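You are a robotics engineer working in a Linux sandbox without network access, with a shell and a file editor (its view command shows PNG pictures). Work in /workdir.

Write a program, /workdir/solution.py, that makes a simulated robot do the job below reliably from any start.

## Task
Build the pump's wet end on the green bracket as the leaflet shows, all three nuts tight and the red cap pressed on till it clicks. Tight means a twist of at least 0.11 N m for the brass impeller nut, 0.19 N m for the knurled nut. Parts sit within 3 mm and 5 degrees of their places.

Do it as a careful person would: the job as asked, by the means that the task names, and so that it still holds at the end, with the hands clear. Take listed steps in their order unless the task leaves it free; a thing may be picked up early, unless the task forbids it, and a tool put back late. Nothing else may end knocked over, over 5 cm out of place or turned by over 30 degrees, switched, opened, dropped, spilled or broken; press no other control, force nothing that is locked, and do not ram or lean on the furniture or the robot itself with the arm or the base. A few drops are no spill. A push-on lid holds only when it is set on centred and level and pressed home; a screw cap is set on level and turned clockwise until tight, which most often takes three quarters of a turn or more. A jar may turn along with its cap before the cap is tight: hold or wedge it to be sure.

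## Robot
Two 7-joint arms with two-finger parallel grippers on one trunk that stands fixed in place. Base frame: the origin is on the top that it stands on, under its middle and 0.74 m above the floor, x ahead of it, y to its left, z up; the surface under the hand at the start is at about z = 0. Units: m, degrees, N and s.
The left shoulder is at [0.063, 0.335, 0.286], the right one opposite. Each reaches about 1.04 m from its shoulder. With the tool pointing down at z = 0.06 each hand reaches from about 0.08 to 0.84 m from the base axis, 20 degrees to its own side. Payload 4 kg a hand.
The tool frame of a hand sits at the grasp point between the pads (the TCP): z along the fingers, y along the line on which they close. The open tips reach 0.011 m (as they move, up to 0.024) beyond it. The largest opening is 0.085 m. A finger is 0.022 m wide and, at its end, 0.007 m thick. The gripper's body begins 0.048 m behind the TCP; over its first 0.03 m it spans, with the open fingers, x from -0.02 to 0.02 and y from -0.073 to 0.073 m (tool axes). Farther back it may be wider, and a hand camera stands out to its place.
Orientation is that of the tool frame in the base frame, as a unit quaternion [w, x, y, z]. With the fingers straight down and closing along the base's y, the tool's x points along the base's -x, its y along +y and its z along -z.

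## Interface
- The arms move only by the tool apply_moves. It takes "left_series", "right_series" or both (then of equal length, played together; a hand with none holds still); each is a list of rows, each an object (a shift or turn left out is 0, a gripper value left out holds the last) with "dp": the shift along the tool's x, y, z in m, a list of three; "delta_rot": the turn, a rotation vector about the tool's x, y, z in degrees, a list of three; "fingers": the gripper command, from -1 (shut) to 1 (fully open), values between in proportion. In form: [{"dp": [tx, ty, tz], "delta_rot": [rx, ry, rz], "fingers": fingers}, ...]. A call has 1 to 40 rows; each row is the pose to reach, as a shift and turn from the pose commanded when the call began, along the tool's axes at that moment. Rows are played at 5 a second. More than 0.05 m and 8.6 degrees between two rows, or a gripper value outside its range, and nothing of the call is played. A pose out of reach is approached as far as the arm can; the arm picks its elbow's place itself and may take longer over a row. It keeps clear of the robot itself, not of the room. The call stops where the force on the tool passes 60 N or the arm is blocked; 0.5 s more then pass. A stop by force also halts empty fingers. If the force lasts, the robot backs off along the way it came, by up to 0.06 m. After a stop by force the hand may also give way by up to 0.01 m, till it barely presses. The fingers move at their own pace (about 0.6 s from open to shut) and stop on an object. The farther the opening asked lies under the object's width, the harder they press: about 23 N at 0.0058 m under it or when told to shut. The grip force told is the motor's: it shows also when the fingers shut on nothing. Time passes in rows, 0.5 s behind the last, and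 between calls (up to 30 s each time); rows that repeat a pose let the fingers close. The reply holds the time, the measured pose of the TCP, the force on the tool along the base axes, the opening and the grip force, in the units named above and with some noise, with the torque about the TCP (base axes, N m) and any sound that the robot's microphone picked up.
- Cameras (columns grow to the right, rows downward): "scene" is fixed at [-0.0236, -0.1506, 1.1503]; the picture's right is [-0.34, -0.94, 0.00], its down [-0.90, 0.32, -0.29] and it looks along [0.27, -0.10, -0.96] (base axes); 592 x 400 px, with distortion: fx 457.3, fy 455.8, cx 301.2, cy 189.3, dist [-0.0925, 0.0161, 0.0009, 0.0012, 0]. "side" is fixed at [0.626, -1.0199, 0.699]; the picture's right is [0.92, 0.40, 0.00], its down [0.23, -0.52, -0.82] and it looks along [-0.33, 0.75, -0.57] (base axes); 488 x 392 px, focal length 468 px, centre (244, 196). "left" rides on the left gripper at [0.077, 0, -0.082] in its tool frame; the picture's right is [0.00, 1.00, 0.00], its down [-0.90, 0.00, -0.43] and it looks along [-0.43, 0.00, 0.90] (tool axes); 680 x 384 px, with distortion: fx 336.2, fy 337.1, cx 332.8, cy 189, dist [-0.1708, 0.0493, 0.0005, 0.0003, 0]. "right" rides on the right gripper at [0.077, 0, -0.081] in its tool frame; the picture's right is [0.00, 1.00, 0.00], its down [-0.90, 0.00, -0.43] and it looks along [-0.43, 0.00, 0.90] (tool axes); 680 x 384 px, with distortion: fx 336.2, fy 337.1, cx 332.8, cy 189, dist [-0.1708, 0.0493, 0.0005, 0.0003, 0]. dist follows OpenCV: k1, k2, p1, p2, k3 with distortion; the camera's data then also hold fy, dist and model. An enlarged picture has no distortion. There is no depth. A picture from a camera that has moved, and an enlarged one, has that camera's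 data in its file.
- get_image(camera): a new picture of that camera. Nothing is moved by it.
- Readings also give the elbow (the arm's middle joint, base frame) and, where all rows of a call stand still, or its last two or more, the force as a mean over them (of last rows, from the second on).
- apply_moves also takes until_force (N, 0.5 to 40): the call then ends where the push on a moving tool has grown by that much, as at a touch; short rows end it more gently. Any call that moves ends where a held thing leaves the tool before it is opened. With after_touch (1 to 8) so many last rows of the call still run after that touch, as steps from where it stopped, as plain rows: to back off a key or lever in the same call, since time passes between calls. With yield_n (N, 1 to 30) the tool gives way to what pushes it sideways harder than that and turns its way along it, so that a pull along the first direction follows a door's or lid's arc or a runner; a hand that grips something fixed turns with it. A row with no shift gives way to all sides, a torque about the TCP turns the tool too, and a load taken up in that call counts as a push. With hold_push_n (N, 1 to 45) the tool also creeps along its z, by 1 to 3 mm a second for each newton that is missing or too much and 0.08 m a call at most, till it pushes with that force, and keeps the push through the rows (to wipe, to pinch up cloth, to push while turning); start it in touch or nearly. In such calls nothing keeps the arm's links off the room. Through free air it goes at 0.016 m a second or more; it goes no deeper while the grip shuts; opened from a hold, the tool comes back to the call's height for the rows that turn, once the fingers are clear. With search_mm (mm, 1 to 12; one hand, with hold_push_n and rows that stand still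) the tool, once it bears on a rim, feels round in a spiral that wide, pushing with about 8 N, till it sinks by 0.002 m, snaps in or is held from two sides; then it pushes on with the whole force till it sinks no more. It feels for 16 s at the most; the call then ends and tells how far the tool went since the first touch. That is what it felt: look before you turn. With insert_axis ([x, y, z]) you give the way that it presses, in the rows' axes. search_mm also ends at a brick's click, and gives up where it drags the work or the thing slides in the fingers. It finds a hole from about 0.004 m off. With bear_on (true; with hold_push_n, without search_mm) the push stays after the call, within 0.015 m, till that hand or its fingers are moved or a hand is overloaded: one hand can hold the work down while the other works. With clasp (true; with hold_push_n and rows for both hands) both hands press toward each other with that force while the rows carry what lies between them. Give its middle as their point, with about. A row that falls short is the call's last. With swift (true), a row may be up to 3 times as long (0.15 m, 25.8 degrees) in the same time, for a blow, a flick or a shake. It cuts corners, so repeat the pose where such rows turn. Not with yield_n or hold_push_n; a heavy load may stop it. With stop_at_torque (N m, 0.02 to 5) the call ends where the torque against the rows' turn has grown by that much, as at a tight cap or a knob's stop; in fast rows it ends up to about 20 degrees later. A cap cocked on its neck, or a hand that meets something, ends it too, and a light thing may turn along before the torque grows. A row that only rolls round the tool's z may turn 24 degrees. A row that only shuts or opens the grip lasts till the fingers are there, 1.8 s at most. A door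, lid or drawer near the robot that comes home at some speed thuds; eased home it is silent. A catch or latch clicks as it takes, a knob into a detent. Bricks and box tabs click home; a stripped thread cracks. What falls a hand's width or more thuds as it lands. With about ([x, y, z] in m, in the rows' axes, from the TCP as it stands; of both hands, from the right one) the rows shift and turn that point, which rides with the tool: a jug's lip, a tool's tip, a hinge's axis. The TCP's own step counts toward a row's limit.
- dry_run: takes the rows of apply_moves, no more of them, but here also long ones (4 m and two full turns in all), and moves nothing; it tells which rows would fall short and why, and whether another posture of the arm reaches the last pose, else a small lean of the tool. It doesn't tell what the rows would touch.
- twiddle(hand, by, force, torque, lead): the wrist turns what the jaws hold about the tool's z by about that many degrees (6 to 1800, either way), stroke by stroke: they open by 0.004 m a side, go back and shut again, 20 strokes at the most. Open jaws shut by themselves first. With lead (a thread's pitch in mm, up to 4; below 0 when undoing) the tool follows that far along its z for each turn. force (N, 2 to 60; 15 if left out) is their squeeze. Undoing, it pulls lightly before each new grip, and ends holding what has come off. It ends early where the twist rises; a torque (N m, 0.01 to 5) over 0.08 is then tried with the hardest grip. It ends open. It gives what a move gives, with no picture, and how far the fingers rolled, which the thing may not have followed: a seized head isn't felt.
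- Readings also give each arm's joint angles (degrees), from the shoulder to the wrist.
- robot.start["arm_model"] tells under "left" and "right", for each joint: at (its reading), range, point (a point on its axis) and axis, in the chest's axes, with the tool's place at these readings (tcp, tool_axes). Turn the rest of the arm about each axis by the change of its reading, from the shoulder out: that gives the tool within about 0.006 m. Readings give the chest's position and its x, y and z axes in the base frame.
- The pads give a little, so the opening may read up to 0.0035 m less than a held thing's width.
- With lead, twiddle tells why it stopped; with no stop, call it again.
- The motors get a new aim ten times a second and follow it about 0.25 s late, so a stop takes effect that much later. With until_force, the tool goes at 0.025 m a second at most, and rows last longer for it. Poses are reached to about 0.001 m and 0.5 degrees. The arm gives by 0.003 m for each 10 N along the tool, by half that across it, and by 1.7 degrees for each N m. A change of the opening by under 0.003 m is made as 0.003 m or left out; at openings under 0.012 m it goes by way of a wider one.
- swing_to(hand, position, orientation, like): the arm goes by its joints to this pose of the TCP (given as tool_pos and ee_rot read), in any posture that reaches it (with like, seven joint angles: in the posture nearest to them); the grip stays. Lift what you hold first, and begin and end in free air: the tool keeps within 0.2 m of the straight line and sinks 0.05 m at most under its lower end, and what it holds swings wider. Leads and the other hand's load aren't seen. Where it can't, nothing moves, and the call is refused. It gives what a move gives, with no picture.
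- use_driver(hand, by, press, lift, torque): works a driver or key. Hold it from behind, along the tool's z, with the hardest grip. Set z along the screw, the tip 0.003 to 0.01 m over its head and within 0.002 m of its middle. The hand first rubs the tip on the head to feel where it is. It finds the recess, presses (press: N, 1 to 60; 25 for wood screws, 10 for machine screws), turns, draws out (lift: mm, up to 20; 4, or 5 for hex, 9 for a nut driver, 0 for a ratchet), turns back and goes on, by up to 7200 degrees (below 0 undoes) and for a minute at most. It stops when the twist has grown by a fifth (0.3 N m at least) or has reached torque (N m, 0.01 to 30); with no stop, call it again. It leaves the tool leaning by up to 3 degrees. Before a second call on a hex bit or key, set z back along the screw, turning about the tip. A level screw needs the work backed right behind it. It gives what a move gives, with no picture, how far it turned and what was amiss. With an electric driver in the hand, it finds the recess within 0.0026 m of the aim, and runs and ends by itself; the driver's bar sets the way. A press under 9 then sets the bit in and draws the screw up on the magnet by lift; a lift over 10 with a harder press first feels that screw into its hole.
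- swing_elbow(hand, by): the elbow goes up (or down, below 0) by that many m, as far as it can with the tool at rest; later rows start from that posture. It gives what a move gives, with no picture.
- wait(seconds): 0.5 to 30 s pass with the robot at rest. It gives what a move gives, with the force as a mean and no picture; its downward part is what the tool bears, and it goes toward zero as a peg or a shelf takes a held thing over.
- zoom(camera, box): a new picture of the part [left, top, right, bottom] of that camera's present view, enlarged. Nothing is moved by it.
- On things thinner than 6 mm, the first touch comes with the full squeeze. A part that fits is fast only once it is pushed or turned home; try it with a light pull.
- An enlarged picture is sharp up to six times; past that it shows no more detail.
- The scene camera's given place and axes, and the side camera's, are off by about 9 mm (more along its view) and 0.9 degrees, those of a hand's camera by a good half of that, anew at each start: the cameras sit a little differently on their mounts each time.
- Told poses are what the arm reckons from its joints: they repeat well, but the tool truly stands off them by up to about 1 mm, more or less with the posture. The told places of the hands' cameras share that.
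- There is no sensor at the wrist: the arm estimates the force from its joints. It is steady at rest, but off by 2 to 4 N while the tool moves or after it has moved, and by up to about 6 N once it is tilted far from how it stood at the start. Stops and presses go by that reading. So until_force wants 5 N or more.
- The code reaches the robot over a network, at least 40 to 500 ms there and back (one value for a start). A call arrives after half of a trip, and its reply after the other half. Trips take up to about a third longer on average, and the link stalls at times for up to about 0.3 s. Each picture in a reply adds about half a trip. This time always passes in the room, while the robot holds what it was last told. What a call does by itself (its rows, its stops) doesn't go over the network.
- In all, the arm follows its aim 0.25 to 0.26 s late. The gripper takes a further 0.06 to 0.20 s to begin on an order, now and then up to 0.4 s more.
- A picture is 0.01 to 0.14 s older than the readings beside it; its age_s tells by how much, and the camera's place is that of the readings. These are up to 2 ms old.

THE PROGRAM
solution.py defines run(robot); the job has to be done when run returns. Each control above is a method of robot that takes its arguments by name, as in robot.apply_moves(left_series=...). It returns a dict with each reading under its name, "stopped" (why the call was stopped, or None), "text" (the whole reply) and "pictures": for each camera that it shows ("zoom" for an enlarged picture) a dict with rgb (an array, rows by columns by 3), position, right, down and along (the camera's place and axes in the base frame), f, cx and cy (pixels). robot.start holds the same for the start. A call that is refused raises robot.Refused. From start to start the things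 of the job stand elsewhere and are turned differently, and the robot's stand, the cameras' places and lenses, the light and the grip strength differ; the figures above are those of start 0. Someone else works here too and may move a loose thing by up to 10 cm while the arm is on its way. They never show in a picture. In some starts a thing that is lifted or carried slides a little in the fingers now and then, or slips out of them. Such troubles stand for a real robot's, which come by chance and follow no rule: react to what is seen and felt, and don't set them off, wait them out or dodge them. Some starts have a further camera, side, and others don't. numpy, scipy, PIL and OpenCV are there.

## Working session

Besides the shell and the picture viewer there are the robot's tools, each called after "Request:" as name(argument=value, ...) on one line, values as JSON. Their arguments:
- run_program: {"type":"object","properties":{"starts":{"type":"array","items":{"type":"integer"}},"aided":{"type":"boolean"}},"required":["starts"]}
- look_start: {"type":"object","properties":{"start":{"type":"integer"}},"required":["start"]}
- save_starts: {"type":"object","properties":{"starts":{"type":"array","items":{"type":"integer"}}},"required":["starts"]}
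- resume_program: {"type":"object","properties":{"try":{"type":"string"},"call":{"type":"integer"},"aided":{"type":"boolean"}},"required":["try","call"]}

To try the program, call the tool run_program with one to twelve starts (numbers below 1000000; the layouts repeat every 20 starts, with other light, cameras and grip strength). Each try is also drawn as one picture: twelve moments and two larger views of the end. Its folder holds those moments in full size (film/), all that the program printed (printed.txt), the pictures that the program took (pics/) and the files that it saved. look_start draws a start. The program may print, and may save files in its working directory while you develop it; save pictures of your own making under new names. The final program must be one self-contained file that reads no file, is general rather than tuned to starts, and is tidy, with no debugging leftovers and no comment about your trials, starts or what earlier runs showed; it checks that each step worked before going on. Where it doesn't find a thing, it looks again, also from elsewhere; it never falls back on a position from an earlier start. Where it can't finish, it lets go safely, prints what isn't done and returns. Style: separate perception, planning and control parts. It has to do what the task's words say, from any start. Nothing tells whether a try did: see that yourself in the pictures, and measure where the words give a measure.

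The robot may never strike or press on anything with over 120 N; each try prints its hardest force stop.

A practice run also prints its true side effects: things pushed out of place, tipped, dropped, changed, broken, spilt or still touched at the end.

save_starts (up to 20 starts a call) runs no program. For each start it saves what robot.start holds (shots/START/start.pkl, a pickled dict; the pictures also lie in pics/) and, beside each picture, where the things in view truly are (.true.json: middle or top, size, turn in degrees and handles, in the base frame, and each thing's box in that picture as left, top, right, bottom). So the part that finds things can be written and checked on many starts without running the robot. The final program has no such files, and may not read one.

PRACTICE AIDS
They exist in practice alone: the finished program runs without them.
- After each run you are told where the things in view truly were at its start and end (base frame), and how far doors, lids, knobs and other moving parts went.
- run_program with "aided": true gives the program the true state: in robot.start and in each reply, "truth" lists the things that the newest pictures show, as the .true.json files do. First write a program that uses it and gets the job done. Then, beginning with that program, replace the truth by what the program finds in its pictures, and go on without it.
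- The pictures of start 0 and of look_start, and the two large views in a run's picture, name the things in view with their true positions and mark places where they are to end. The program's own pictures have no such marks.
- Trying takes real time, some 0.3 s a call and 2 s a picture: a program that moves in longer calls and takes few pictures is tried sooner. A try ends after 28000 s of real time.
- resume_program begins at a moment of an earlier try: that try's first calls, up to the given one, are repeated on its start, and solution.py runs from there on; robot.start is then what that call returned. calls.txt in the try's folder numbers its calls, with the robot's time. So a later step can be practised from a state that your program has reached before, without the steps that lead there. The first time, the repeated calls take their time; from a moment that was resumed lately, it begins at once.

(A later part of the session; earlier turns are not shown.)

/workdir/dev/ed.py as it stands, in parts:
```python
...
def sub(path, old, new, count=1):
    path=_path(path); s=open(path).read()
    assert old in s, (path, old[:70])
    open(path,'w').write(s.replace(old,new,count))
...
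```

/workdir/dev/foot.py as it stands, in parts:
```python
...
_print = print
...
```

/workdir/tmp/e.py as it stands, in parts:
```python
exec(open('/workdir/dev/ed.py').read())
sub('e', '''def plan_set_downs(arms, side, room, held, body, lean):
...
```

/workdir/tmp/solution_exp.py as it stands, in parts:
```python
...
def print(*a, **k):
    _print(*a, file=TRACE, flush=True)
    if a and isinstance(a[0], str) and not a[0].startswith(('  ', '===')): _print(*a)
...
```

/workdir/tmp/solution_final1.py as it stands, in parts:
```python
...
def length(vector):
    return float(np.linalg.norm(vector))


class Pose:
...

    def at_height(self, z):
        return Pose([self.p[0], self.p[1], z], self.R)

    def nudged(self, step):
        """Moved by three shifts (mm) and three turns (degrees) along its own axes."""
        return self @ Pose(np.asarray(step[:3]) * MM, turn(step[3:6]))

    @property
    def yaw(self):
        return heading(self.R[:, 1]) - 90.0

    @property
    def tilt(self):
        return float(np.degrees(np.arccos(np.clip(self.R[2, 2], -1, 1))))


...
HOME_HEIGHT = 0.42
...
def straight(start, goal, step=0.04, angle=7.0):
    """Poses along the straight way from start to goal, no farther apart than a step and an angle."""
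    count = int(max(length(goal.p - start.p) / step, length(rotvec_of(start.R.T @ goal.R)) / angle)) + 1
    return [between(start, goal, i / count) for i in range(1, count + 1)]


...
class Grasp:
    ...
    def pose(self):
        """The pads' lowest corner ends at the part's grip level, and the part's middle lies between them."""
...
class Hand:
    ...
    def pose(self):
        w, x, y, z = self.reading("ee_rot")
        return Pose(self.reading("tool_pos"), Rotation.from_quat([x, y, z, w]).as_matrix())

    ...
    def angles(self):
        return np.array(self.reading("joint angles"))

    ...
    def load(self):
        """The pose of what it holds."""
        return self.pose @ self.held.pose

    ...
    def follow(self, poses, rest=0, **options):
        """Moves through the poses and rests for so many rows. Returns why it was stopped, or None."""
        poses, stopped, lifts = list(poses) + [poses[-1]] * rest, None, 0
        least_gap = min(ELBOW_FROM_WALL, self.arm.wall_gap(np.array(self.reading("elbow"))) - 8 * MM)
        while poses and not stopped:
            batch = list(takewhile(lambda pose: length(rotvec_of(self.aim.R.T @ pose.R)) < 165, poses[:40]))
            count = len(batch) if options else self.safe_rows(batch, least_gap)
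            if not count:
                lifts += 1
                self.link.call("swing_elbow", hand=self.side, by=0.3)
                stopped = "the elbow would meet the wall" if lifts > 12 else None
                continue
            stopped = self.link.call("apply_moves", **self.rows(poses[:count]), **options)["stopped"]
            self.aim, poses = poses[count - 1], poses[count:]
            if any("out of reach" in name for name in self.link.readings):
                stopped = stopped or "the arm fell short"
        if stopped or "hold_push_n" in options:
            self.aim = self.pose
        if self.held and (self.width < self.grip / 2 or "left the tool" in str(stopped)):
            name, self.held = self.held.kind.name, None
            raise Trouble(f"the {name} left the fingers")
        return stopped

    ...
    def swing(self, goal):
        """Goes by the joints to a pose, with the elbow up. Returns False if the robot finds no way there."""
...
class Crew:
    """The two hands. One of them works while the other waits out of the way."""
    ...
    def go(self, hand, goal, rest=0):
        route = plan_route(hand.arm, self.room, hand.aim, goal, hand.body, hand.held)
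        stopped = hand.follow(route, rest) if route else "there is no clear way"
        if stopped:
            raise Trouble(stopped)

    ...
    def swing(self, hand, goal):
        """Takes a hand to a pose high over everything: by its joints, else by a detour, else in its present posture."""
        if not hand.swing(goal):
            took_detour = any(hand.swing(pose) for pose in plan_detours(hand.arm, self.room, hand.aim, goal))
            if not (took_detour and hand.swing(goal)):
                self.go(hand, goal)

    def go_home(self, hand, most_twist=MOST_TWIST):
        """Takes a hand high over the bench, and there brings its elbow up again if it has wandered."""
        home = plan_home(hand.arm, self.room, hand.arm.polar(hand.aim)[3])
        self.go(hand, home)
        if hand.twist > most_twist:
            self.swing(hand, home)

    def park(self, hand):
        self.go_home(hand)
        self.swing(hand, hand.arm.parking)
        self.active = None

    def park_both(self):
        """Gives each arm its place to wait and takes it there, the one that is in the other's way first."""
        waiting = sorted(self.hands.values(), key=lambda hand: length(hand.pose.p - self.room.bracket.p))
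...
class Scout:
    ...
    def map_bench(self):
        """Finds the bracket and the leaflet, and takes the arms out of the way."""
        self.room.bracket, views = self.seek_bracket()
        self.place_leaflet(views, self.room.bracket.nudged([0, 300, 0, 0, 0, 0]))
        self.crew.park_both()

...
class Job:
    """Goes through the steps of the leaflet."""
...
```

```bash
cd /workdir && grep -n "^def \|^class \|    def " src/e_planning.py && grep -n "def plan_home" -A60 src/e_planning.py; cat dev/build.sh; cat dev/foot.py; cat dev/ed.py
```

```text
16:class Arm:
19:    def __init__(self, start, side):
33:    def links(self, angles):
43:    def elbow_path(self, angles, poses):
57:    def posture(self, tool):
75:    def elbow(self, angles):
78:    def skeleton(self, elbow, tool):
84:    def slack(self, tool, elbow_room=0.15):
95:    def polar(self, tool):
101:    def from_polar(self, radius, azimuth, height, yaw, lean):
106:def hand_points(opening_mm):
113:class Room:
116:    def __init__(self, arms):
127:    def wall_gap(self, points):
132:    def known(self, kind=None):
136:    def misses_at(self, thing):
139:    def unbuilt(self, kind):
142:    def possible(self):
147:    def resting_pose(self, pose, eye):
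152:    def pillars(self, without=None):
161:    def gaps(self, points, pillars, plate_counts=True):
177:    def clearance(self, points, without=None):
183:    def free_cells(self, margin=0.0):
188:    def in_sight(self, eye, cells):
194:def between(start, goal, share):
198:def straight(start, goal, step=0.04, angle=7.0):
204:def sweep(arm, corners):
215:def low_ways(first, last):
222:def high_ways(first, last):
234:def winding_ways(first, last, is_clear):
240:    def grow(tree, target):
256:def plan_route(arm, room, start, goal, body, loaded):
261:    def is_clear(pose):
273:def eye_pose(mount, point, yaw, lean, distance):
279:def plan_eyes(arm, room, mount, point, yaw, lean, distance):
290:def plan_home(arm, room, yaw=180.0):
298:def has_room_to_swing(arm, room, start, goal, elbow_room=0.15):
303:def plan_detours(arm, room, start, goal):
310:def plan_parking(arm, room, other_arm):
323:def plan_lookout(hands, room, cells, worth, height):
345:class Grasp:
355:    def is_rough(self):
360:    def width(self):
368:    def opening(self):
372:    def pose(self):
387:    def hover(self):
391:    def part_in_hand(self):
396:    def toil(self):
403:    def has_caught(self, width):
407:    def likeness(self, other):
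413:    def adjusted(self, thing):
419:def suits_fitting(arm, room, kind, lean):
430:def plan_righting(part):
446:def grasp_angles(thing):
460:def plan_grasps(arms, room, thing, most_toil=np.inf):
478:def least_toil(kind):
485:def plan_set_downs(arms, side, room, held, body, lean, spare):
511:def at_rest(kind, pose):
519:def tool_over(held, seat, yaw):
531:def plan_fitting_yaw(arm, held, seat, bracket):
538:    def cost(yaw):
290:def plan_home(arm, room, yaw=180.0):
291-    """A pose high over the free bench, where the arm has room to change its posture."""
292-    toward = heading(room.bracket.p - arm.shoulder)
293-    poses = [arm.from_polar(radius, toward + by, HOME_HEIGHT, np.clip(yaw, 30, 330), 0)
294-             for by, radius in product((0, -10, 10, -20, 20, -35, 35), (0.38, 0.42, 0.32))]
295-    return max(poses, key=lambda pose: min(room.clearance(pose.out(hand_points(85))), 0.1) + min(arm.slack(pose), 0))
296-
297-
298-def has_room_to_swing(arm, room, start, goal, elbow_room=0.15):
299-    return all(arm.slack(pose, elbow_room) > 0 and room.clearance(pose.out(hand_points(85))) > 0.06
300-               for pose in sweep(arm, [arm.polar(start), arm.polar(goal)]))
301-
302-
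303-def plan_detours(arm, room, start, goal):
304-    """Poses round a goal high over the bench, to which the arm has room to swing."""
305-    poses = [arm.from_polar(*(arm.polar(goal) + [farther, aside, 0, 0, 0]))
306-             for farther, aside in product((0, 0.1), (25, -25, 50, -50, 10, -10))]
307-    return (pose for pose in poses if has_room_to_swing(arm, room, start, pose))
308-
309-
310-def plan_parking(arm, room, other_arm):
311-    """The place to wait, far from the work and the other arm, to which the arm can swing straight from its home.
312-
313-    The arm is folded, unless its shoulder is so near the wall that it has to stretch out along it.
314-    """
315-    home, elbow_room = plan_home(arm, room), min(0.15, room.wall_gap(arm.shoulder) + 0.015)
316-    places = []
317-    for radius, height in ((0.3, PARKING_HEIGHT), (0.5, HOME_HEIGHT)):
318-        places += sorted((arm.from_polar(radius, azimuth, height, 180, 0) for azimuth in range(-120, 121, 5)),
319-                         key=lambda pose: -sum(length((pose.p - p)[:2]) for p in (room.bracket.p, other_arm.shoulder)))
320-    return next((place for place in places if has_room_to_swing(arm, room, home, place, elbow_room)), home)
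321-
322-
323-def plan_lookout(hands, room, cells, worth, height):
324-    """The hand and the pose from which the most worth of the bench's cells is in sight; the first hand is preferred."""
325-    choices = []
326-    radii, azimuths, yaws, leans = (0.32, 0.42, 0.52, 0.6), range(-105, 106, 15), (145, 180, 215), (0, 18)
327-    for hand, radius, azimuth, yaw, lean in product(hands, radii, azimuths, yaws, leans):
328-        pose = hand.arm.from_polar(radius, azimuth, height, yaw, lean)
329-        if hand.arm.slack(pose) > 3:
330-            camera = pose @ hand.mount
331-            pixels = hand.lens.pixels(camera.into(cells))
332-            seen = hand.lens.holds(pixels, 25) & (pixels[:, 1] < 0.66 * hand.lens.size[1])
333-            seen &= np.linalg.norm(cells[:, :2] - camera.p[:2], axis=1) < 0.85 * camera.p[2]
334-            choices.append((worth * seen * (1 if hand is hands[0] else 0.6), hand, pose))
335-    best, best_worth = (None, None), 0.0
336-    for gain, hand, pose in sorted(choices, key=lambda choice: -choice[0].sum()):
337-        if gain.sum() > best_worth and room.clearance(pose.out(hand_points(85))) > 0.05:
338-            total = gain[gain > 0][room.in_sight((pose @ hand.mount).p, cells[gain > 0])].sum()
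339-            if total > best_worth:
340-                best, best_worth = (hand, pose), total
341-    return best
342-
343-
344-@dataclass(frozen=True, eq=False)
345-class Grasp:
346-    thing: Thing
347-    side: str
348-    yaw: float
349-    lean: float
350-    cost: float = 0.0
#!/bin/bash
# usage: build.sh [dev footer files...]
cd /workdir
python - "$@" <<'P'
import glob,sys
parts=[open(f).read().strip('\n') for f in sorted(glob.glob('src/[a-z]_*.py'))+sys.argv[1:]]
open('solution.py','w').write('\n\n\n'.join(parts)+'\n')
P
python -m py_compile solution.py && wc -l solution.py
import sys, os
VERBOSE = True
_call = Link.call
def call(self, name, **a):
    t = time.time()
    r = _call(self, name, **a); self.count = getattr(self, 'count', 0) + 1
    if r.get('truth'): globals()['TRUTH'] = r['truth']
    if name in ('zoom', 'get_image', 'wait'): return r
    if name == 'dry_run':
        if 'short' in r['text']: print(f'  #{self.count} dry', r['text'][:200])
        return r
    s = a.get('hand') or [k for k in a if k.endswith('_series')][0][:-7]
    o = {k: (round(v, 2) if isinstance(v, float) else v) for k, v in a.items() if not k.endswith('_series') and k not in ('hand', 'position', 'orientation', 'like')}
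    w, x, y, z = r[s+'_ee_rot']; P = Pose(r[s+'_tool_pos'], Rotation.from_quat([x, y, z, w]).as_matrix())
    e = {k: (v[:110] if isinstance(v, str) else v) for k, v in extra(r).items()}
    e.update({k: v for k, v in r.items() if 'out of reach' in k})
    e = {k: v for k, v in e.items() if 'joints allow' not in k}
    print(f"  #{self.count} t={r['time']} {name[:5]} {s[0]} n={len(a.get(s+'_series', []))} {o or ''} p={(P.p*1e3).round(1).tolist()} yaw={wrap(P.yaw):.1f} F={r[s+'_force']} w={r[s+'_grip_width']*1e3:.1f} q={np.round(r[s+'_joint angles']).astype(int).tolist()} {e or ''}")
    return r
Link.call = call
def show(t): return 'None' if t is None else f"{t.kind.name}{round(t.kind.attitude.tilt) or ''} {(t.pose.p*1e3).round(1).tolist()} yaw={wrap(t.pose.yaw):.1f} tilt={min(t.pose.tilt,180-t.pose.tilt):.1f} s={t.score:.2f}"
def P2(p): return (p.p, p.R)
def wrapf(name, after):
    f = globals()[name]
    def g(*a, **k):
        r = f(*a, **k); after(r, *a, **k); return r
    globals()[name] = g
def a_rec(r, view, guesses, *a, **k):
    print('  recognise', [(g.kind.name[:5], round(g.score, 2)) for g in guesses[:2]], (guesses[0].pose.p[:2]*1e3).round().tolist(), '->', show(r), true_near(r.kind, r.pose) if r else true_near(guesses[0].kind, guesses[0].pose))
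    pack('rec', view, guesses=[(g.kind.name, P2(g.pose), g.score) for g in guesses], **(dict(kind=r.kind.name, lie=round(r.kind.attitude.tilt), pose=P2(r.pose), score=r.score) if r else {}))
wrapf('recognise', a_rec)
TRUTH = None
def true_near(kind, pose):
    T = TRUTH['things'] if isinstance(TRUTH, dict) else TRUTH or []
    mid = pose.out([0, 0, kind.height / 2])
    T = [t for t in T if {'seal chamber': 'chamber', 'inlet cover': 'cover'}.get(kind.name, kind.name.split()[0]) in t['name']]
    if not T: return ''
    t = min(T, key=lambda t: length(np.array(t['centre']) - mid))
    return f" | true-est {((np.array(t['centre']) - mid)*1e3).round(1).tolist()} tilt {t.get('tilt')}"
def a_held(r, view, thing):
    print('  held', show(r), 'was', (thing.pose.p*1e3).round(1).tolist(), round(wrap(thing.pose.yaw), 1), true_near(r.kind, view.tool @ r.pose)); pack('held', view, kind=r.kind.name, pose=P2(view.tool @ r.pose), score=r.score, before=P2(thing.pose))
wrapf('fit_held', a_held)
def a_seat(r, view, kind, seat, others):
    print('  seated', show(r), 'off', ((r.pose.p-seat.p)*1e3).round(1).tolist(), true_near(kind, r.pose)); pack('seated', view, kind=r.kind.name, pose=P2(r.pose), score=r.score, seat=P2(seat), others=[(o.kind.name, P2(o.pose)) for o in others])
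wrapf('fit_seated', a_seat)
def a_cal(r, view, shape, near, span):
    print('  cal', show(r)); pack('cal', view, kind='bracket', pose=P2(r.pose), score=r.score, near=P2(near))
wrapf('fit_bracket_closely', a_cal)
def a_refit(r, view, shape, known):
    print('  refit', ((r.p-known.p)*1e3).round(2).tolist(), round(wrap(r.yaw-known.yaw), 2), round(match_score([view], shape, r), 2)); pack('refit', view, kind='bracket', pose=P2(r), known=P2(known))
wrapf('refit_bracket', a_refit)
wrapf('solve_mount', lambda r, *a: print('  mount', r[0].p*1e3, rotvec_of(r[0].R), 'bracket', r[1].p*1e3, round(wrap(r[1].yaw), 2), 'miss', round(r[2]*1e3, 2)))
def a_fb(r, views):
    print('  find_bracket', None if r is None else (r.p*1e3, round(wrap(r.yaw), 1)))
    for v in views: pack('fb', v)
wrapf('find_bracket', a_fb)
def a_leaf(r, views, near, span, turns):
    print('  leaflet', r[0].p*1e3, round(wrap(r[0].yaw), 1), round(r[1], 2))
    if span > .1:
        for v in views: pack('leaf', v, near=P2(near))
wrapf('fit_leaflet', a_leaf)
_scan = Scout.scan
def scan(self, hand, views):
    for v in views: pack('scan', v, leaflet=P2(self.room.leaflet), bracket=P2(self.room.bracket))
    t = time.time(); _scan(self, hand, views)
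    print('  scan', len(views), round(time.time()-t, 1), 's; missing', {k.name: self.missing(k) for k in PARTS if self.missing(k)})
Scout.scan = scan
_sc = Picker.spot_closely
def spot_closely(self, hand, grasp):
    g = _sc(self, hand, grasp); print('  close', show(g.thing), true_near(g.thing.kind, g.thing.pose)); return g
Picker.spot_closely = spot_closely
_take = Picker.take
def take(self, hand, grasp):
    print(f'  take {grasp.side} lean={grasp.lean} yaw={wrap(grasp.yaw):.0f} cost={grasp.cost:.0f} suits={grasp.suits}'); return _take(self, hand, grasp)
Picker.take = take
_do = Job.do
def do(self, step):
    print(f'=== step {STEPS.index(step)} {step.kind.name} call {self.crew.link.count} real {time.time()-T0:.0f}')
    snapshot(self, STEPS.index(step))
    _do(self, step)
Job.do = do
def snapshot(job, i):
    r = job.room; th = lambda L: [(t.kind.name, P2(t.pose), t.score) for t in L]
    pickle.dump(dict(i=i, count=job.crew.link.count, bracket=P2(r.bracket), leaflet=P2(r.leaflet), cartons=dict(r.cartons), loose=th(r.loose), built=th(r.built), active=job.crew.active and job.crew.active.side,
        hands={s: dict(lens=h.lens.__dict__, told_mount=P2(h.told_mount), mount_error=P2(h.mount_error), bracket=h.bracket and P2(h.bracket), aim=P2(h.aim), opening=h.opening, parking=P2(h.arm.parking)) for s, h in job.crew.hands.items()}), open(f'state{i}.pkl', 'wb'))
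_run = run
T0 = time.time()
RESUME = globals().get('RESUME')
_print = print
TRACE = open('trace.txt', 'w')
def print(*a, **k):
    _print(*a, file=TRACE, flush=True)
    if a and isinstance(a[0], str) and not a[0].startswith(('  ', '===')): _print(*a)
def resumed(robot):
    S = pickle.load(open(RESUME, 'rb')); K = {k.name: k for k in PARTS}
    pics = {c: robot.get_image(camera=c)['pictures'][c] for c in ('left', 'right', 'scene')}
    robot.start = {**robot.start, **robot.wait(seconds=0.5), 'pictures': pics}
    def prepare(job):
        r = job.room; r.bracket, r.leaflet = Pose(*S['bracket']), Pose(*S['leaflet']); job.crew.link.count = S['count'] + 4; r.cartons.update(S.get('cartons', {}))
        r.loose[:] = [Thing(K[n], Pose(*p), *s) for n, p, *s in S['loose']]; r.built[:] = [Thing(K[n], Pose(*p)) for n, p, *s in S['built']]
        for s, h in job.crew.hands.items():
            d = S['hands'][s]; h.told_mount, h.mount_error, h.aim, h.opening = Pose(*d['told_mount']), Pose(*d['mount_error']), Pose(*d['aim']), d['opening']
            h.bracket = d['bracket'] and Pose(*d['bracket'])
        for s, h in job.crew.hands.items():
            o = job.crew.other(h); h.arm.parking = Pose(*S['hands'][s]['parking']) if 'parking' in S['hands'][s] else plan_parking(h.arm, r, o.arm)
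        for s, h in job.crew.hands.items():
            o = job.crew.other(h).arm; h.arm.neighbour = o.skeleton(o.elbow(o.posture(o.parking)), o.parking)
        job.crew.active = S['active'] and job.crew.hands[S['active']]
    Job.prepare = prepare
    do1 = Job.do
    Job.do = lambda self, step: do1(self, step) if STEPS.index(step) >= S['i'] else None
def run(robot):
    global T0; T0 = time.time()
    try:
        if RESUME: resumed(robot)
        _run(robot)
    except Exception: _print(traceback.format_exc()[-900:]); print('  ' + traceback.format_exc())
    print('real', round(time.time()-T0), 'cpu', round(time.process_time())); save()
import glob
def _path(k): return k if '/' in k else glob.glob(f'/workdir/src/{k}_*.py')[0]
def sub(path, old, new, count=1):
    path=_path(path); s=open(path).read()
    assert old in s, (path, old[:70])
    open(path,'w').write(s.replace(old,new,count))
def cut(path, start, end, new):
    path=_path(path); s=open(path).read(); i=s.index(start); j=s.index(end,i) if end else len(s)
    open(path,'w').write(s[:i]+new+s[j:])
```

```bash
cd /workdir && head -c 5000 runs/063_start314/trace.txt; echo; cat runs/063_start314/printed.txt | head -30; sed -n 1,105p src/e_planning.py; sed -n 194,272p src/e_planning.py
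```

```text
  find_bracket None
  find_bracket (array([270.02,  49.91,   0.  ]), -89.5)
  leaflet [574.97  57.37   0.  ] -89.5 0.57
  leaflet [574.97  57.37   0.  ] -90.5 0.58
  #13 t=8.2 apply r n=5  p=[243.5, 2.6, 420.0] yaw=16.8 F=[0.5, 0.6, 0.1] w=85.2 q=[54, 9, -9, 76, 2, 95, 134] 
  #14 t=17.5 swing r n=0  p=[-17.5, -620.5, 500.2] yaw=74.9 F=[1.2, 1.0, 0.8] w=85.2 q=[-78, 0, 28, 71, 0, 109, 0] 
  #15 t=20.6 apply l n=12  p=[293.9, 32.9, 419.4] yaw=-81.1 F=[1.3, 0.1, -0.1] w=85.2 q=[176, -32, 82, 78, 33, 105, 175] {'left hand out of reach, approached as far as the arm can': 'row 12 (row 12: joint 1, 7 at its end (1 is at the shoulder); short by 0.01 m and 2.0 degrees)'}
  #16 t=21.4 apply l n=1  p=[291.8, 32.0, 419.5] yaw=-81.5 F=[2.0, -0.5, 1.7] w=85.2 q=[176, -32, 82, 78, 33, 105, 175] {'left hand out of reach, approached as far as the arm can': 'row 1 (row 1: joint 1, 7 at its end (1 is at the shoulder); short by 0.007 m and 1.0 degrees)'}
  #17 t=22.2 apply l n=1  p=[290.2, 30.9, 419.5] yaw=-82.3 F=[1.7, -0.4, 1.8] w=85.2 q=[175, -32, 81, 78, 33, 104, 176] {'left hand out of reach, approached as far as the arm can': 'row 1 (row 1: joint 1, 7 at its end (1 is at the shoulder); short by 0.006 m and 1.0 degrees)'}
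  #18 t=23.0 apply l n=1  p=[289.7, 30.9, 419.5] yaw=-82.5 F=[1.0, -0.6, -0.2] w=85.2 q=[175, -32, 81, 78, 33, 104, 176] {'left hand out of reach, approached as far as the arm can': 'row 1 (row 1: joint 1, 7 at its end (1 is at the shoulder); short by 0.005 m and 1.0 degrees)'}
  #19 t=23.8 apply l n=1  p=[288.5, 30.7, 419.2] yaw=-82.5 F=[0.8, -0.2, 0.4] w=85.2 q=[175, -32, 81, 78, 33, 104, 176] {'left hand out of reach, approached as far as the arm can': 'row 1 (row 1: joint 1, 7 at its end (1 is at the shoulder); short by 0.005 m and 1.0 degrees)'}
real 16 cpu 6

park right aim [  0.44  44.42   0.34 315.58   0.  ] q [ 44.  18.   0.  78.  -0.  84. 136.] slack 24.4 home [  0.38  61.06   0.42 315.58  -0.  ] parking [   0.3 -105.     0.5  180.    -0. ]
park left aim [  0.35   4.28   0.42 355.72  -0.11] q [114. -31.  76.  82.  31. 104. 148.] slack -15.6 home [  0.38 -53.13   0.42 330.    -0.  ] parking [  0.3 105.    0.5 180.   -0. ]
   -> the arm fell short
park left aim [  0.38 -51.78   0.42 330.71  -0.03] q [176. -32.  82.  78.  33. 105. 175.] slack 9.1 home [  0.38 -53.13   0.42 330.    -0.  ] parking [  0.3 105.    0.5 180.   -0. ]
   -> the arm fell short
park left aim [  0.38 -52.12   0.42 330.63  -0.14] q [176. -32.  82.  78.  33. 105. 175.] slack 9.6 home [  0.38 -53.13   0.42 330.    -0.  ] parking [  0.3 105.    0.5 180.   -0. ]
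   -> the arm fell short
park left aim [  0.38 -52.41   0.42 330.12  -0.72] q [175. -32.  81.  78.  33. 104. 176.] slack 10.2 home [  0.38 -53.13   0.42 330.    -0.  ] parking [  0.3 105.    0.5 180.   -0. ]
   -> the arm fell short
park left aim [  0.38 -52.47   0.42 330.02  -0.64] q [175. -32.  81.  78.  33. 104. 176.] slack 10.4 home [  0.38 -53.13   0.42 330.    -0.  ] parking [  0.3 105.    0.5 180.   -0. ]
   -> the arm fell short
the arms cannot get out of each other's way
bracket [0.27 0.05 0.  ] -89.5373237565931 leaflet [0.57 0.06 0.  ] -90.5373237565931
real 16 cpu 6
# ======================================================================================
# Planning: reach, clearance, routes, grasps and lookouts
# ======================================================================================

HOVER = 0.055          # how far over its grasp a hand stops to look
LEAN_UNDER = -35       # how far a hand can lean at the bench with its camera under it
LEANS_OVER = (46, 35)  # and with its camera over it, as far as there is room
TOIL_OF_ONE_TURN = 125  # of standing up a part that lies on its side, in the units of a grasp's cost
LEAST_SLACK = -4       # how far an arm may leave its comfortable range to reach a part
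HOME_HEIGHT = 0.42
PARKING_HEIGHT = 0.5
ARM_SPACING = 0.19     # the least distance between the middle lines of the two arms
THINNEST = 10 * MM     # the least radius given to an obstacle, so that it cannot pass between the points of a hand


class Arm:
    """An arm's joints, and its reach as reckoned with the elbow straight up."""

    def __init__(self, start, side):
        model = start["arm_model"][side]
        chest = Pose(start["chest position"], nearest_rotation(np.transpose(start["chest axes"])))
        joints = chest.out(model["point"])
        self.joints = list(zip(joints, model["axis"] @ chest.R.T, model["at"]))
        self.tool = chest @ Pose(model["tcp"], nearest_rotation(np.transpose(model["tool_axes"])))
        self.shoulder = np.r_[joints[0, :2], joints[1, 2]]
        self.upper, self.fore = length(joints[3] - joints[1]), length(joints[5] - joints[3])
        self.wrist_to_tcp = length(self.tool.p - joints[5])
        self.sense, self.limits = np.sign(model["axis"][0][2]), np.array(model["range"])
        self.wall_gap = None                   # tells how far points are from the wall
        self.neighbour = np.full((1, 3), 9.0)  # points along the other arm
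        self.parking = None

    def links(self, angles):
        """For these joint angles: the tool's pose, a point on each joint's axis, and those axes."""
        frame, points, axes = Pose(), [], []
        for (point, axis, zero), angle in zip(self.joints, angles):
            points.append(frame.out(point))
            axes.append(frame.R @ axis)
            R = turn(axis * (angle - zero))
            frame = frame @ Pose(point - R @ point, R)
        return frame @ self.tool, np.array(points), np.array(axes)

    def elbow_path(self, angles, poses):
        """Where the elbow wanders as the robot takes the tool through these poses, turning its joints least."""
        for pose in poses:
            free = np.ones(7, bool)
            for _ in range(3):
                tool, points, axes = self.links(angles)
                jacobian = np.vstack([np.cross(axes, tool.p - points).T, axes.T]) * free
                miss = np.r_[pose.p - tool.p, np.radians(rotvec_of(pose.R @ tool.R.T))]
                step = jacobian.T @ np.linalg.solve(jacobian @ jacobian.T + 1e-4 * np.eye(6), miss)
                wanted = angles + np.degrees(step)
                angles = np.clip(wanted, *self.limits.T)
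                free &= angles == wanted
            yield points[3]

    def posture(self, tool):
        """The seven joint angles for a pose of the tool, or None if it is too far away."""
        down = tool.R[:, 2]
        span = tool.p - down * self.wrist_to_tcp - self.shoulder
        a, b, d = self.upper, self.fore, length(span)
        if not abs(a - b) < d < a + b:
            return None
        azimuth = heading(span)
        elbow = 180 - np.degrees(np.arccos((a * a + b * b - d * d) / (2 * a * b)))
        shoulder = np.degrees(np.arccos(span[2] / d) - np.arccos((a * a + d * d - b * b) / (2 * a * d)))
        hinge = direction(azimuth + 90)
        forearm = turn(hinge * (shoulder + elbow)) @ UP
        twist = np.degrees(np.arctan2(down @ hinge, down @ np.cross(hinge, forearm)))
        wrist_hinge = turn(forearm * twist) @ hinge
        roll = np.degrees(np.arctan2(wrist_hinge @ tool.R[:, 0], -wrist_hinge @ tool.R[:, 1]))
        bend = np.degrees(np.arccos(np.clip(forearm @ down, -1, 1)))
        return np.array([self.sense * azimuth, shoulder, 0, elbow, -self.sense * twist, bend, self.sense * roll])

    def elbow(self, angles):
        return self.shoulder + self.upper * turn(direction(self.sense * angles[0] + 90) * angles[1])[:, 2]

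    def skeleton(self, elbow, tool):
        """Points along the arm and in its camera."""
        joints = np.array([self.shoulder, elbow, *tool.out([[0, 0, -self.wrist_to_tcp], [0, 0, 0], [0.07, 0, -0.14]])])
        share = np.array([0, 0.25, 0.5, 0.75])[:, None, None]
        return np.vstack([(joints[:3] + share * (joints[1:4] - joints[:3])).reshape(-1, 3), joints[3:]])

    def slack(self, tool, elbow_room=0.15):
        """By about how many degrees the arm stays inside a comfortable range, off the wall and off the other arm."""
        angles = self.posture(tool)
        if angles is None:
            return -90.0
        low, high = self.limits[:, 0] + [5, 5, 0, 20, 85, 125, 15], self.limits[:, 1] - [5, 5, 0, 3, 85, 5, 15]
        elbow = self.elbow(angles)
        to_neighbour = cdist(self.skeleton(elbow, tool), self.neighbour).min()
        room = min(3 * (self.wall_gap(elbow) - elbow_room), to_neighbour - ARM_SPACING)
        return float(min(np.minimum(angles - low, high - angles).min(), np.degrees(room / self.upper)))

    def polar(self, tool):
        """A pose as radius and azimuth from the shoulder, height, yaw from that azimuth (0 to 360), and lean."""
        span = tool.p - self.shoulder
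        lean = np.degrees(np.arcsin(-tool.R[:, 2] @ direction(tool.yaw)))
        return np.array([length(span[:2]), heading(span), tool.p[2], (tool.yaw - heading(span)) % 360, lean])

    def from_polar(self, radius, azimuth, height, yaw, lean):
        return Pose.tool(self.shoulder * [1, 1, 0] + direction(azimuth) * radius + UP * height, azimuth + yaw, lean)


@lru_cache(maxsize=None)
def between(start, goal, share):
    return Pose(start.p + (goal.p - start.p) * share, start.R @ turn(rotvec_of(start.R.T @ goal.R) * share))


def straight(start, goal, step=0.04, angle=7.0):
    """Poses along the straight way from start to goal, no farther apart than a step and an angle."""
    count = int(max(length(goal.p - start.p) / step, length(rotvec_of(start.R.T @ goal.R)) / angle)) + 1
    return [between(start, goal, i / count) for i in range(1, count + 1)]


def sweep(arm, corners):
    """Poses through corners given in the arm's polar terms."""
    poses = []
    for a, b in zip(corners, corners[1:]):
        dr, azimuth, dz, yaw, lean = b - a
        way = length([dr, np.radians(azimuth) * max(a[0], b[0]), dz])
        count = int(max(way / 0.04, np.hypot(azimuth + yaw, lean) / 7, abs(azimuth) / 7, abs(yaw) / 9)) + 1
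        poses += [arm.from_polar(*(a + (b - a) * i / count)) for i in range(1, count + 1) if not np.allclose(a, b)]
    return poses or [arm.from_polar(*corners[-1])]


def low_ways(first, last):
    """Ways, in polar terms, that keep to the height of their start as long as they can and rise only near their end."""
    for share, turned, extra in product((0.8, 0.65, 0.5, 0.35, 0.2, 0), (last, first), (0, 0.025)):
        foot = np.r_[(first + (last - first) * share)[:2], first[2], turned[3:]]
        yield [first, foot, *(np.r_[end[:2], last[2] + extra, end[3:]] for end in (foot, last)), last]


def high_ways(first, last):
    """Ways, in polar terms, that go up, across and down again, the lowest first."""
    ways = []
    for height in (0.12, 0.17, 0.22, 0.28, 0.36, 0.46):
        for inner, outer in ((0.3, 0.62), (0.42, 0.5), (0.27, 0.3), (0.55, 0.6)):
            over = [np.r_[np.clip(end[0], inner, outer), end[1], max(height, end[2]), end[3:]] for end in (first, last)]
            middle = (over[0] + over[1]) / 2
            ways += [over, [over[0], np.r_[middle[:3], over[0][3:]], np.r_[middle[:3], over[1][3:]], over[1]]]
    raised = [end + [0, 0, 0.06, 0, 0] for end in (first, last)]
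    return [[first, *raised[:min(count, 1)], *way, *raised[1:count], last] for count in (0, 1, 2) for way in ways]


def winding_ways(first, last, is_clear):
    """A way, in polar terms, found by growing two random trees toward each other; or none."""
    random, stride, trees = np.random.default_rng(0), np.array([0.03, 4, 0.03, 9, 7]), ([[first]], [[last]])
    low = np.minimum(first, last).clip(None, [0.3, 180, 0.15, 180, 0]) - [0.15, 15, 0.03, 70, 25]
    high = np.maximum(first, last).clip([0.5, -180, 0.42, 180, 0]) + [0.12, 15, 0.08, 70, 25]

    def grow(tree, target):
        branch = min(tree, key=lambda branch: length((branch[-1] - target) / stride))
        steps = np.linspace(branch[-1], target, int(length((target - branch[-1]) / stride)) + 2)[1:]
        for corner in takewhile(is_clear, steps):
            branch = branch + [corner]
            tree.append(branch)
        return branch

    for i in range(400):
        branch = grow(trees[i % 2], random.uniform(low, high))
        other = grow(trees[1 - i % 2], branch[-1])
        if np.allclose(branch[-1], other[-1]):
            yield (branch + other[::-1])[::-1 if i % 2 else 1]
            return


def plan_route(arm, room, start, goal, body, loaded):
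    """A way from start to goal on which the body (points in the tool frame) keeps clear, or None. Loads go low."""
    ends = [(end.p, room.clearance(end.out(body)) - 2 * MM) for end in (start, goal)]
    least_slack = min(0, arm.slack(start), arm.slack(goal)) - 1

    def is_clear(pose):
        least_gap = min(0.025, *(gap + 0.12 * max(0, length(pose.p - end) - 0.03) for end, gap in ends))
        return arm.slack(pose) >= least_slack and room.clearance(pose.out(body)) >= least_gap

    first, last = arm.polar(start), arm.polar(goal)
    low = low_ways(first, last) if loaded and first[2] + 0.03 < last[2] < 0.25 else []
    winding = winding_ways(first, last, lambda corner: is_clear(arm.from_polar(*corner)))
    ways = chain(low, [[first, last]], high_ways(first, last), winding)
    routes = (sweep(arm, corners)[:-1] + [goal] for corners in ways)
    return next((poses for poses in routes if all(map(is_clear, poses[::4])) and all(map(is_clear, poses))), None)
```

```bash
cd /workdir && python - <<'P'
exec(open('/workdir/dev/ed.py').read())
sub('f','''    @property
    def skeleton(self):''','''    @property
    def fell_short(self):
        """Whether its last move has brought a joint to its end."""
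        return any(name.startswith(f"{self.side} hand out of reach") for name in self.link.readings)

    @property
    def skeleton(self):''')
sub('f','''            if any("out of reach" in name for name in self.link.readings):
''','''            if self.fell_short:
''')
sub('g','''        self.go(hand, home)
        if hand.twist > most_twist:
            self.swing(hand, home)
''','''        try:
            self.go(hand, home)
        except Trouble:
            if not hand.fell_short:
                raise
            hand.follow(straight(hand.aim, hand.aim.at_height(HOME_HEIGHT)))
            if hand.aim.p[2] < HOME_HEIGHT - 0.08 or not hand.swing(home):
                raise
        if hand.twist > most_twist:
            self.swing(hand, home)
''')
P
grep -a -h -o "'[a-z ]*out of reach[a-z ,]*'" runs/*/trace.txt | sort | uniq -c; ls shots | wc -l; ls shots | sort -n | tr '\n' ' '; du -sh shots; df -h /workdir | tail -1
```

```text
     71 'left hand out of reach, approached as far as the arm can'
     60 'right hand out of reach, approached as far as the arm can'
20
0 1 2 3 4 5 6 7 8 9 10 11 12 13 14 15 16 17 18 19 82M	shots
/dev/vda        252G   30G   53G  36% /
```

Request:
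save_starts(starts=[1000,1001,1002,1003,1004,1005,1006,1007,1008,1009,1010,1011,1012,1013,1014,1015,1016,1017,1018,1019])

```text
shots/1000: start.pkl, pics/000_scene.true.json, pics/000_right.true.json, pics/000_left.true.json, pics/000_side.true.json
shots/1001: start.pkl, pics/000_scene.true.json, pics/000_right.true.json, pics/000_left.true.json, pics/000_side.true.json
shots/1002: start.pkl, pics/000_scene.true.json, pics/000_right.true.json, pics/000_left.true.json, pics/000_side.true.json
shots/1003: start.pkl, pics/000_scene.true.json, pics/000_right.true.json, pics/000_left.true.json, pics/000_side.true.json
shots/1004: start.pkl, pics/000_scene.true.json, pics/000_right.true.json, pics/000_left.true.json, pics/000_side.true.json
shots/1005: start.pkl, pics/000_scene.true.json, pics/000_right.true.json, pics/000_left.true.json, pics/000_side.true.json
shots/1006: start.pkl, pics/000_scene.true.json, pics/000_right.true.json, pics/000_left.true.json, pics/000_side.true.json
shots/1007: start.pkl, pics/000_scene.true.json, pics/000_right.true.json, pics/000_left.true.json, pics/000_side.true.json
shots/1008: start.pkl, pics/000_scene.true.json, pics/000_right.true.json, pics/000_left.true.json, pics/000_side.true.json
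shots/1009: start.pkl, pics/000_scene.true.json, pics/000_right.true.json, pics/000_left.true.json, pics/000_side.true.json
shots/1010: start.pkl, pics/000_scene.true.json, pics/000_right.true.json, pics/000_left.true.json, pics/000_side.true.json
shots/1011: start.pkl, pics/000_scene.true.json, pics/000_right.true.json, pics/000_left.true.json, pics/000_side.true.json
shots/1012: start.pkl, pics/000_scene.true.json, pics/000_right.true.json, pics/000_left.true.json, pics/000_side.true.json
shots/1013: start.pkl, pics/000_scene.true.json, pics/000_right.true.json, pics/000_left.true.json, pics/000_side.true.json
shots/1014: start.pkl, pics/000_scene.true.json, pics/000_right.true.json, pics/000_left.true.json, pics/000_side.true.json
shots/1015: start.pkl, pics/000_scene.true.json, pics/000_right.true.json, pics/000_left.true.json, pics/000_side.true.json
shots/1016: start.pkl, pics/000_scene.true.json, pics/000_right.true.json, pics/000_left.true.json, pics/000_side.true.json
shots/1017: start.pkl, pics/000_scene.true.json, pics/000_right.true.json, pics/000_left.true.json, pics/000_side.true.json
shots/1018: start.pkl, pics/000_scene.true.json, pics/000_right.true.json, pics/000_left.true.json, pics/000_side.true.json
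shots/1019: start.pkl, pics/000_scene.true.json, pics/000_right.true.json, pics/000_left.true.json, pics/000_side.true.json
```

```bash
cd /workdir && python - <<'P'
import pickle,numpy as np
for i in range(20):
    for s in (i,1000+i):
        d=pickle.load(open(f'shots/{s}/start.pkl','rb'))
        print(s, *[f"{np.round(d[h+'_tool_pos'],2).tolist()} {np.round(d[h+'_joint angles']).astype(int).tolist()}" for h in ('left','right')])
P
```

```text
0 [0.46, 0.04, 0.39] [31, 25, -9, 59, 4, 96, 141] [0.38, -0.46, 0.32] [0, 5, 25, 99, -2, 76, -154]
1000 [0.46, 0.05, 0.38] [28, 26, -13, 60, 6, 95, 140] [0.32, -0.33, 0.41] [91, -26, 55, 95, 22, 100, 145]
1 [0.44, 0.45, 0.38] [4, 12, 27, 80, -5, 89, -157] [0.37, 0.04, 0.3] [50, 25, 2, 77, -1, 78, 131]
1001 [0.42, 0.47, 0.36] [15, 11, 46, 88, -8, 85, -149] [0.38, -0.0, 0.34] [46, 20, 0, 76, 0, 85, 134]
2 [0.41, 0.21, 0.34] [-14, 11, -39, 91, 7, 81, 154] [0.35, -0.13, 0.4] [12, 7, -26, 82, 3, 91, 142]
1002 [0.35, 0.13, 0.39] [10, 6, -27, 86, 3, 89, 143] [0.43, -0.17, 0.34] [-10, 17, -46, 86, 12, 82, 144]
3 [0.42, 0.46, 0.4] [-3, 10, 21, 80, -3, 91, -156] [0.37, 0.06, 0.3] [52, 27, 0, 73, 0, 80, 129]
1003 [0.43, 0.45, 0.41] [-2, 10, 20, 76, -4, 94, -158] [0.37, 0.07, 0.4] [52, 28, 0, 54, 0, 99, 128]
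4 [0.33, 0.32, 0.37] [85, -19, 60, 101, 17, 89, 153] [0.46, -0.02, 0.38] [34, 28, -6, 57, 3, 96, 141]
1004 [0.43, 0.45, 0.39] [30, 17, 66, 81, -15, 92, -145] [0.38, 0.01, 0.32] [48, 21, 2, 78, -1, 82, 134]
5 [0.35, 0.15, 0.43] [12, 5, -23, 80, 2, 95, 146] [0.44, -0.13, 0.32] [2, 21, -38, 82, 13, 81, 140]
1005 [0.34, 0.17, 0.38] [22, 1, -9, 93, 0, 86, 150] [0.34, -0.16, 0.42] [16, 2, -15, 83, 1, 95, 148]
6 [0.54, 0.03, 0.33] [25, 38, -17, 49, 10, 94, 143] [0.3, -0.22, 0.4] [82, -12, 46, 96, 9, 92, 143]
1006 [0.46, 0.02, 0.36] [37, 27, -2, 61, 1, 92, 142] [0.44, -0.41, 0.36] [42, 20, 76, 86, -19, 89, -146]
7 [0.44, 0.44, 0.37] [34, 21, 74, 83, -20, 91, -141] [0.37, -0.05, 0.32] [33, 16, -12, 86, 3, 78, 135]
1007 [0.44, 0.44, 0.36] [17, 14, 44, 85, -9, 86, -153] [0.38, 0.0, 0.3] [46, 22, -1, 82, 0, 77, 133]
8 [0.47, 0.41, 0.37] [24, 18, 50, 79, -14, 89, -155] [0.37, -0.05, 0.32] [35, 16, -9, 86, 2, 79, 136]
1008 [0.42, 0.35, 0.41] [115, -29, 80, 83, 29, 101, 150] [0.38, -0.01, 0.33] [45, 19, -1, 78, 0, 82, 134]
9 [0.35, 0.3, 0.37] [99, -23, 66, 100, 21, 90, 145] [0.44, -0.12, 0.33] [2, 21, -38, 81, 13, 82, 140]
1009 [0.38, 0.26, 0.39] [125, -34, 69, 91, 32, 101, 126] [0.37, -0.07, 0.4] [38, 12, -1, 76, 0, 92, 140]
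10 [0.42, 0.18, 0.36] [-2, 13, -31, 83, 7, 86, 151] [0.34, -0.16, 0.41] [16, 2, -16, 85, 1, 92, 148]
1010 [0.42, 0.2, 0.34] [-4, 12, -31, 89, 6, 81, 153] [0.43, -0.15, 0.32] [-4, 19, -42, 86, 13, 79, 142]
11 [0.36, 0.1, 0.36] [22, 11, -19, 86, 4, 84, 139] [0.41, -0.2, 0.34] [-29, 21, -69, 88, 20, 84, 139]
1011 [0.36, 0.09, 0.41] [38, 10, 1, 76, 0, 94, 142] [0.33, -0.18, 0.38] [27, -1, -1, 94, 0, 87, 152]
12 [0.37, 0.28, 0.4] [118, -31, 67, 91, 29, 101, 132] [0.37, -0.08, 0.39] [38, 11, -1, 78, 0, 91, 141]
1012 [0.52, 0.35, 0.32] [22, 22, 37, 80, -13, 82, -165] [0.37, -0.08, 0.34] [26, 13, -17, 87, 4, 81, 137]
13 [0.46, 0.05, 0.42] [33, 25, -4, 54, 2, 101, 144] [0.47, -0.41, 0.37] [31, 20, 62, 81, -17, 90, -150]
1013 [0.54, 0.06, 0.34] [20, 36, -22, 52, 13, 94, 143] [0.33, -0.32, 0.4] [93, -24, 59, 96, 21, 97, 146]
14 [0.35, 0.3, 0.4] [102, -26, 63, 94, 23, 98, 141] [0.37, -0.08, 0.42] [39, 11, 0, 73, 0, 96, 141]
1014 [0.42, 0.35, 0.35] [121, -47, 66, 93, 44, 105, 130] [0.37, -0.05, 0.32] [34, 16, -10, 86, 3, 79, 136]
15 [0.46, 0.03, 0.36] [29, 26, -14, 62, 6, 92, 139] [0.51, -0.49, 0.32] [13, 30, 56, 76, -25, 87, -139]
1015 [0.45, 0.07, 0.39] [20, 23, -22, 64, 9, 95, 140] [0.37, -0.28, 0.32] [124, -42, 66, 104, 38, 94, 119]
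16 [0.32, 0.2, 0.4] [76, -7, 44, 94, 5, 91, 147] [0.36, -0.11, 0.37] [18, 10, -23, 85, 4, 86, 139]
1016 [0.45, 0.31, 0.38] [131, -42, 75, 83, 42, 105, 132] [0.36, -0.11, 0.41] [35, 8, -2, 78, 0, 94, 143]
17 [0.36, 0.29, 0.35] [114, -33, 66, 102, 30, 93, 130] [0.38, -0.01, 0.39] [45, 19, 0, 68, 0, 93, 135]
1017 [0.46, 0.43, 0.37] [17, 15, 42, 81, -10, 88, -155] [0.38, -0.0, 0.32] [46, 20, 0, 80, 0, 80, 134]
18 [0.46, -0.01, 0.41] [41, 31, 3, 44, -2, 104, 141] [0.45, -0.48, 0.34] [17, 19, 52, 84, -15, 84, -144]
1018 [0.46, -0.06, 0.42] [45, 38, 4, 31, -2, 111, 137] [0.44, -0.47, 0.38] [23, 16, 60, 82, -14, 90, -145]
19 [0.35, 0.14, 0.42] [15, 6, -22, 80, 2, 94, 144] [0.38, -0.26, 0.37] [124, -32, 73, 94, 30, 95, 129]
1019 [0.43, 0.17, 0.35] [2, 15, -28, 84, 7, 83, 149] [0.42, -0.19, 0.36] [-28, 22, -70, 85, 21, 87, 138]
```

```bash
cd /workdir && cat > tmp/exp.py <<'P'
_park = Crew.park
def park(self, hand):
    try: _park(self, hand)
    except Trouble as t:
        _print('park', hand.side, hand.angles.round(), '->', t); raise
Crew.park = park
def _run(robot):
    job = Job(robot)
    try: job.scout.map_bench()
    except Trouble as t: _print(t)
    _print('parked', [round(length(h.pose.p - h.arm.parking.p), 3) for h in job.crew.hands.values()], [round(h.twist) for h in job.crew.hands.values()])
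P
dev/build.sh dev/dbg.py dev/foot.py tmp/exp.py
```

```text
2726 solution.py
```

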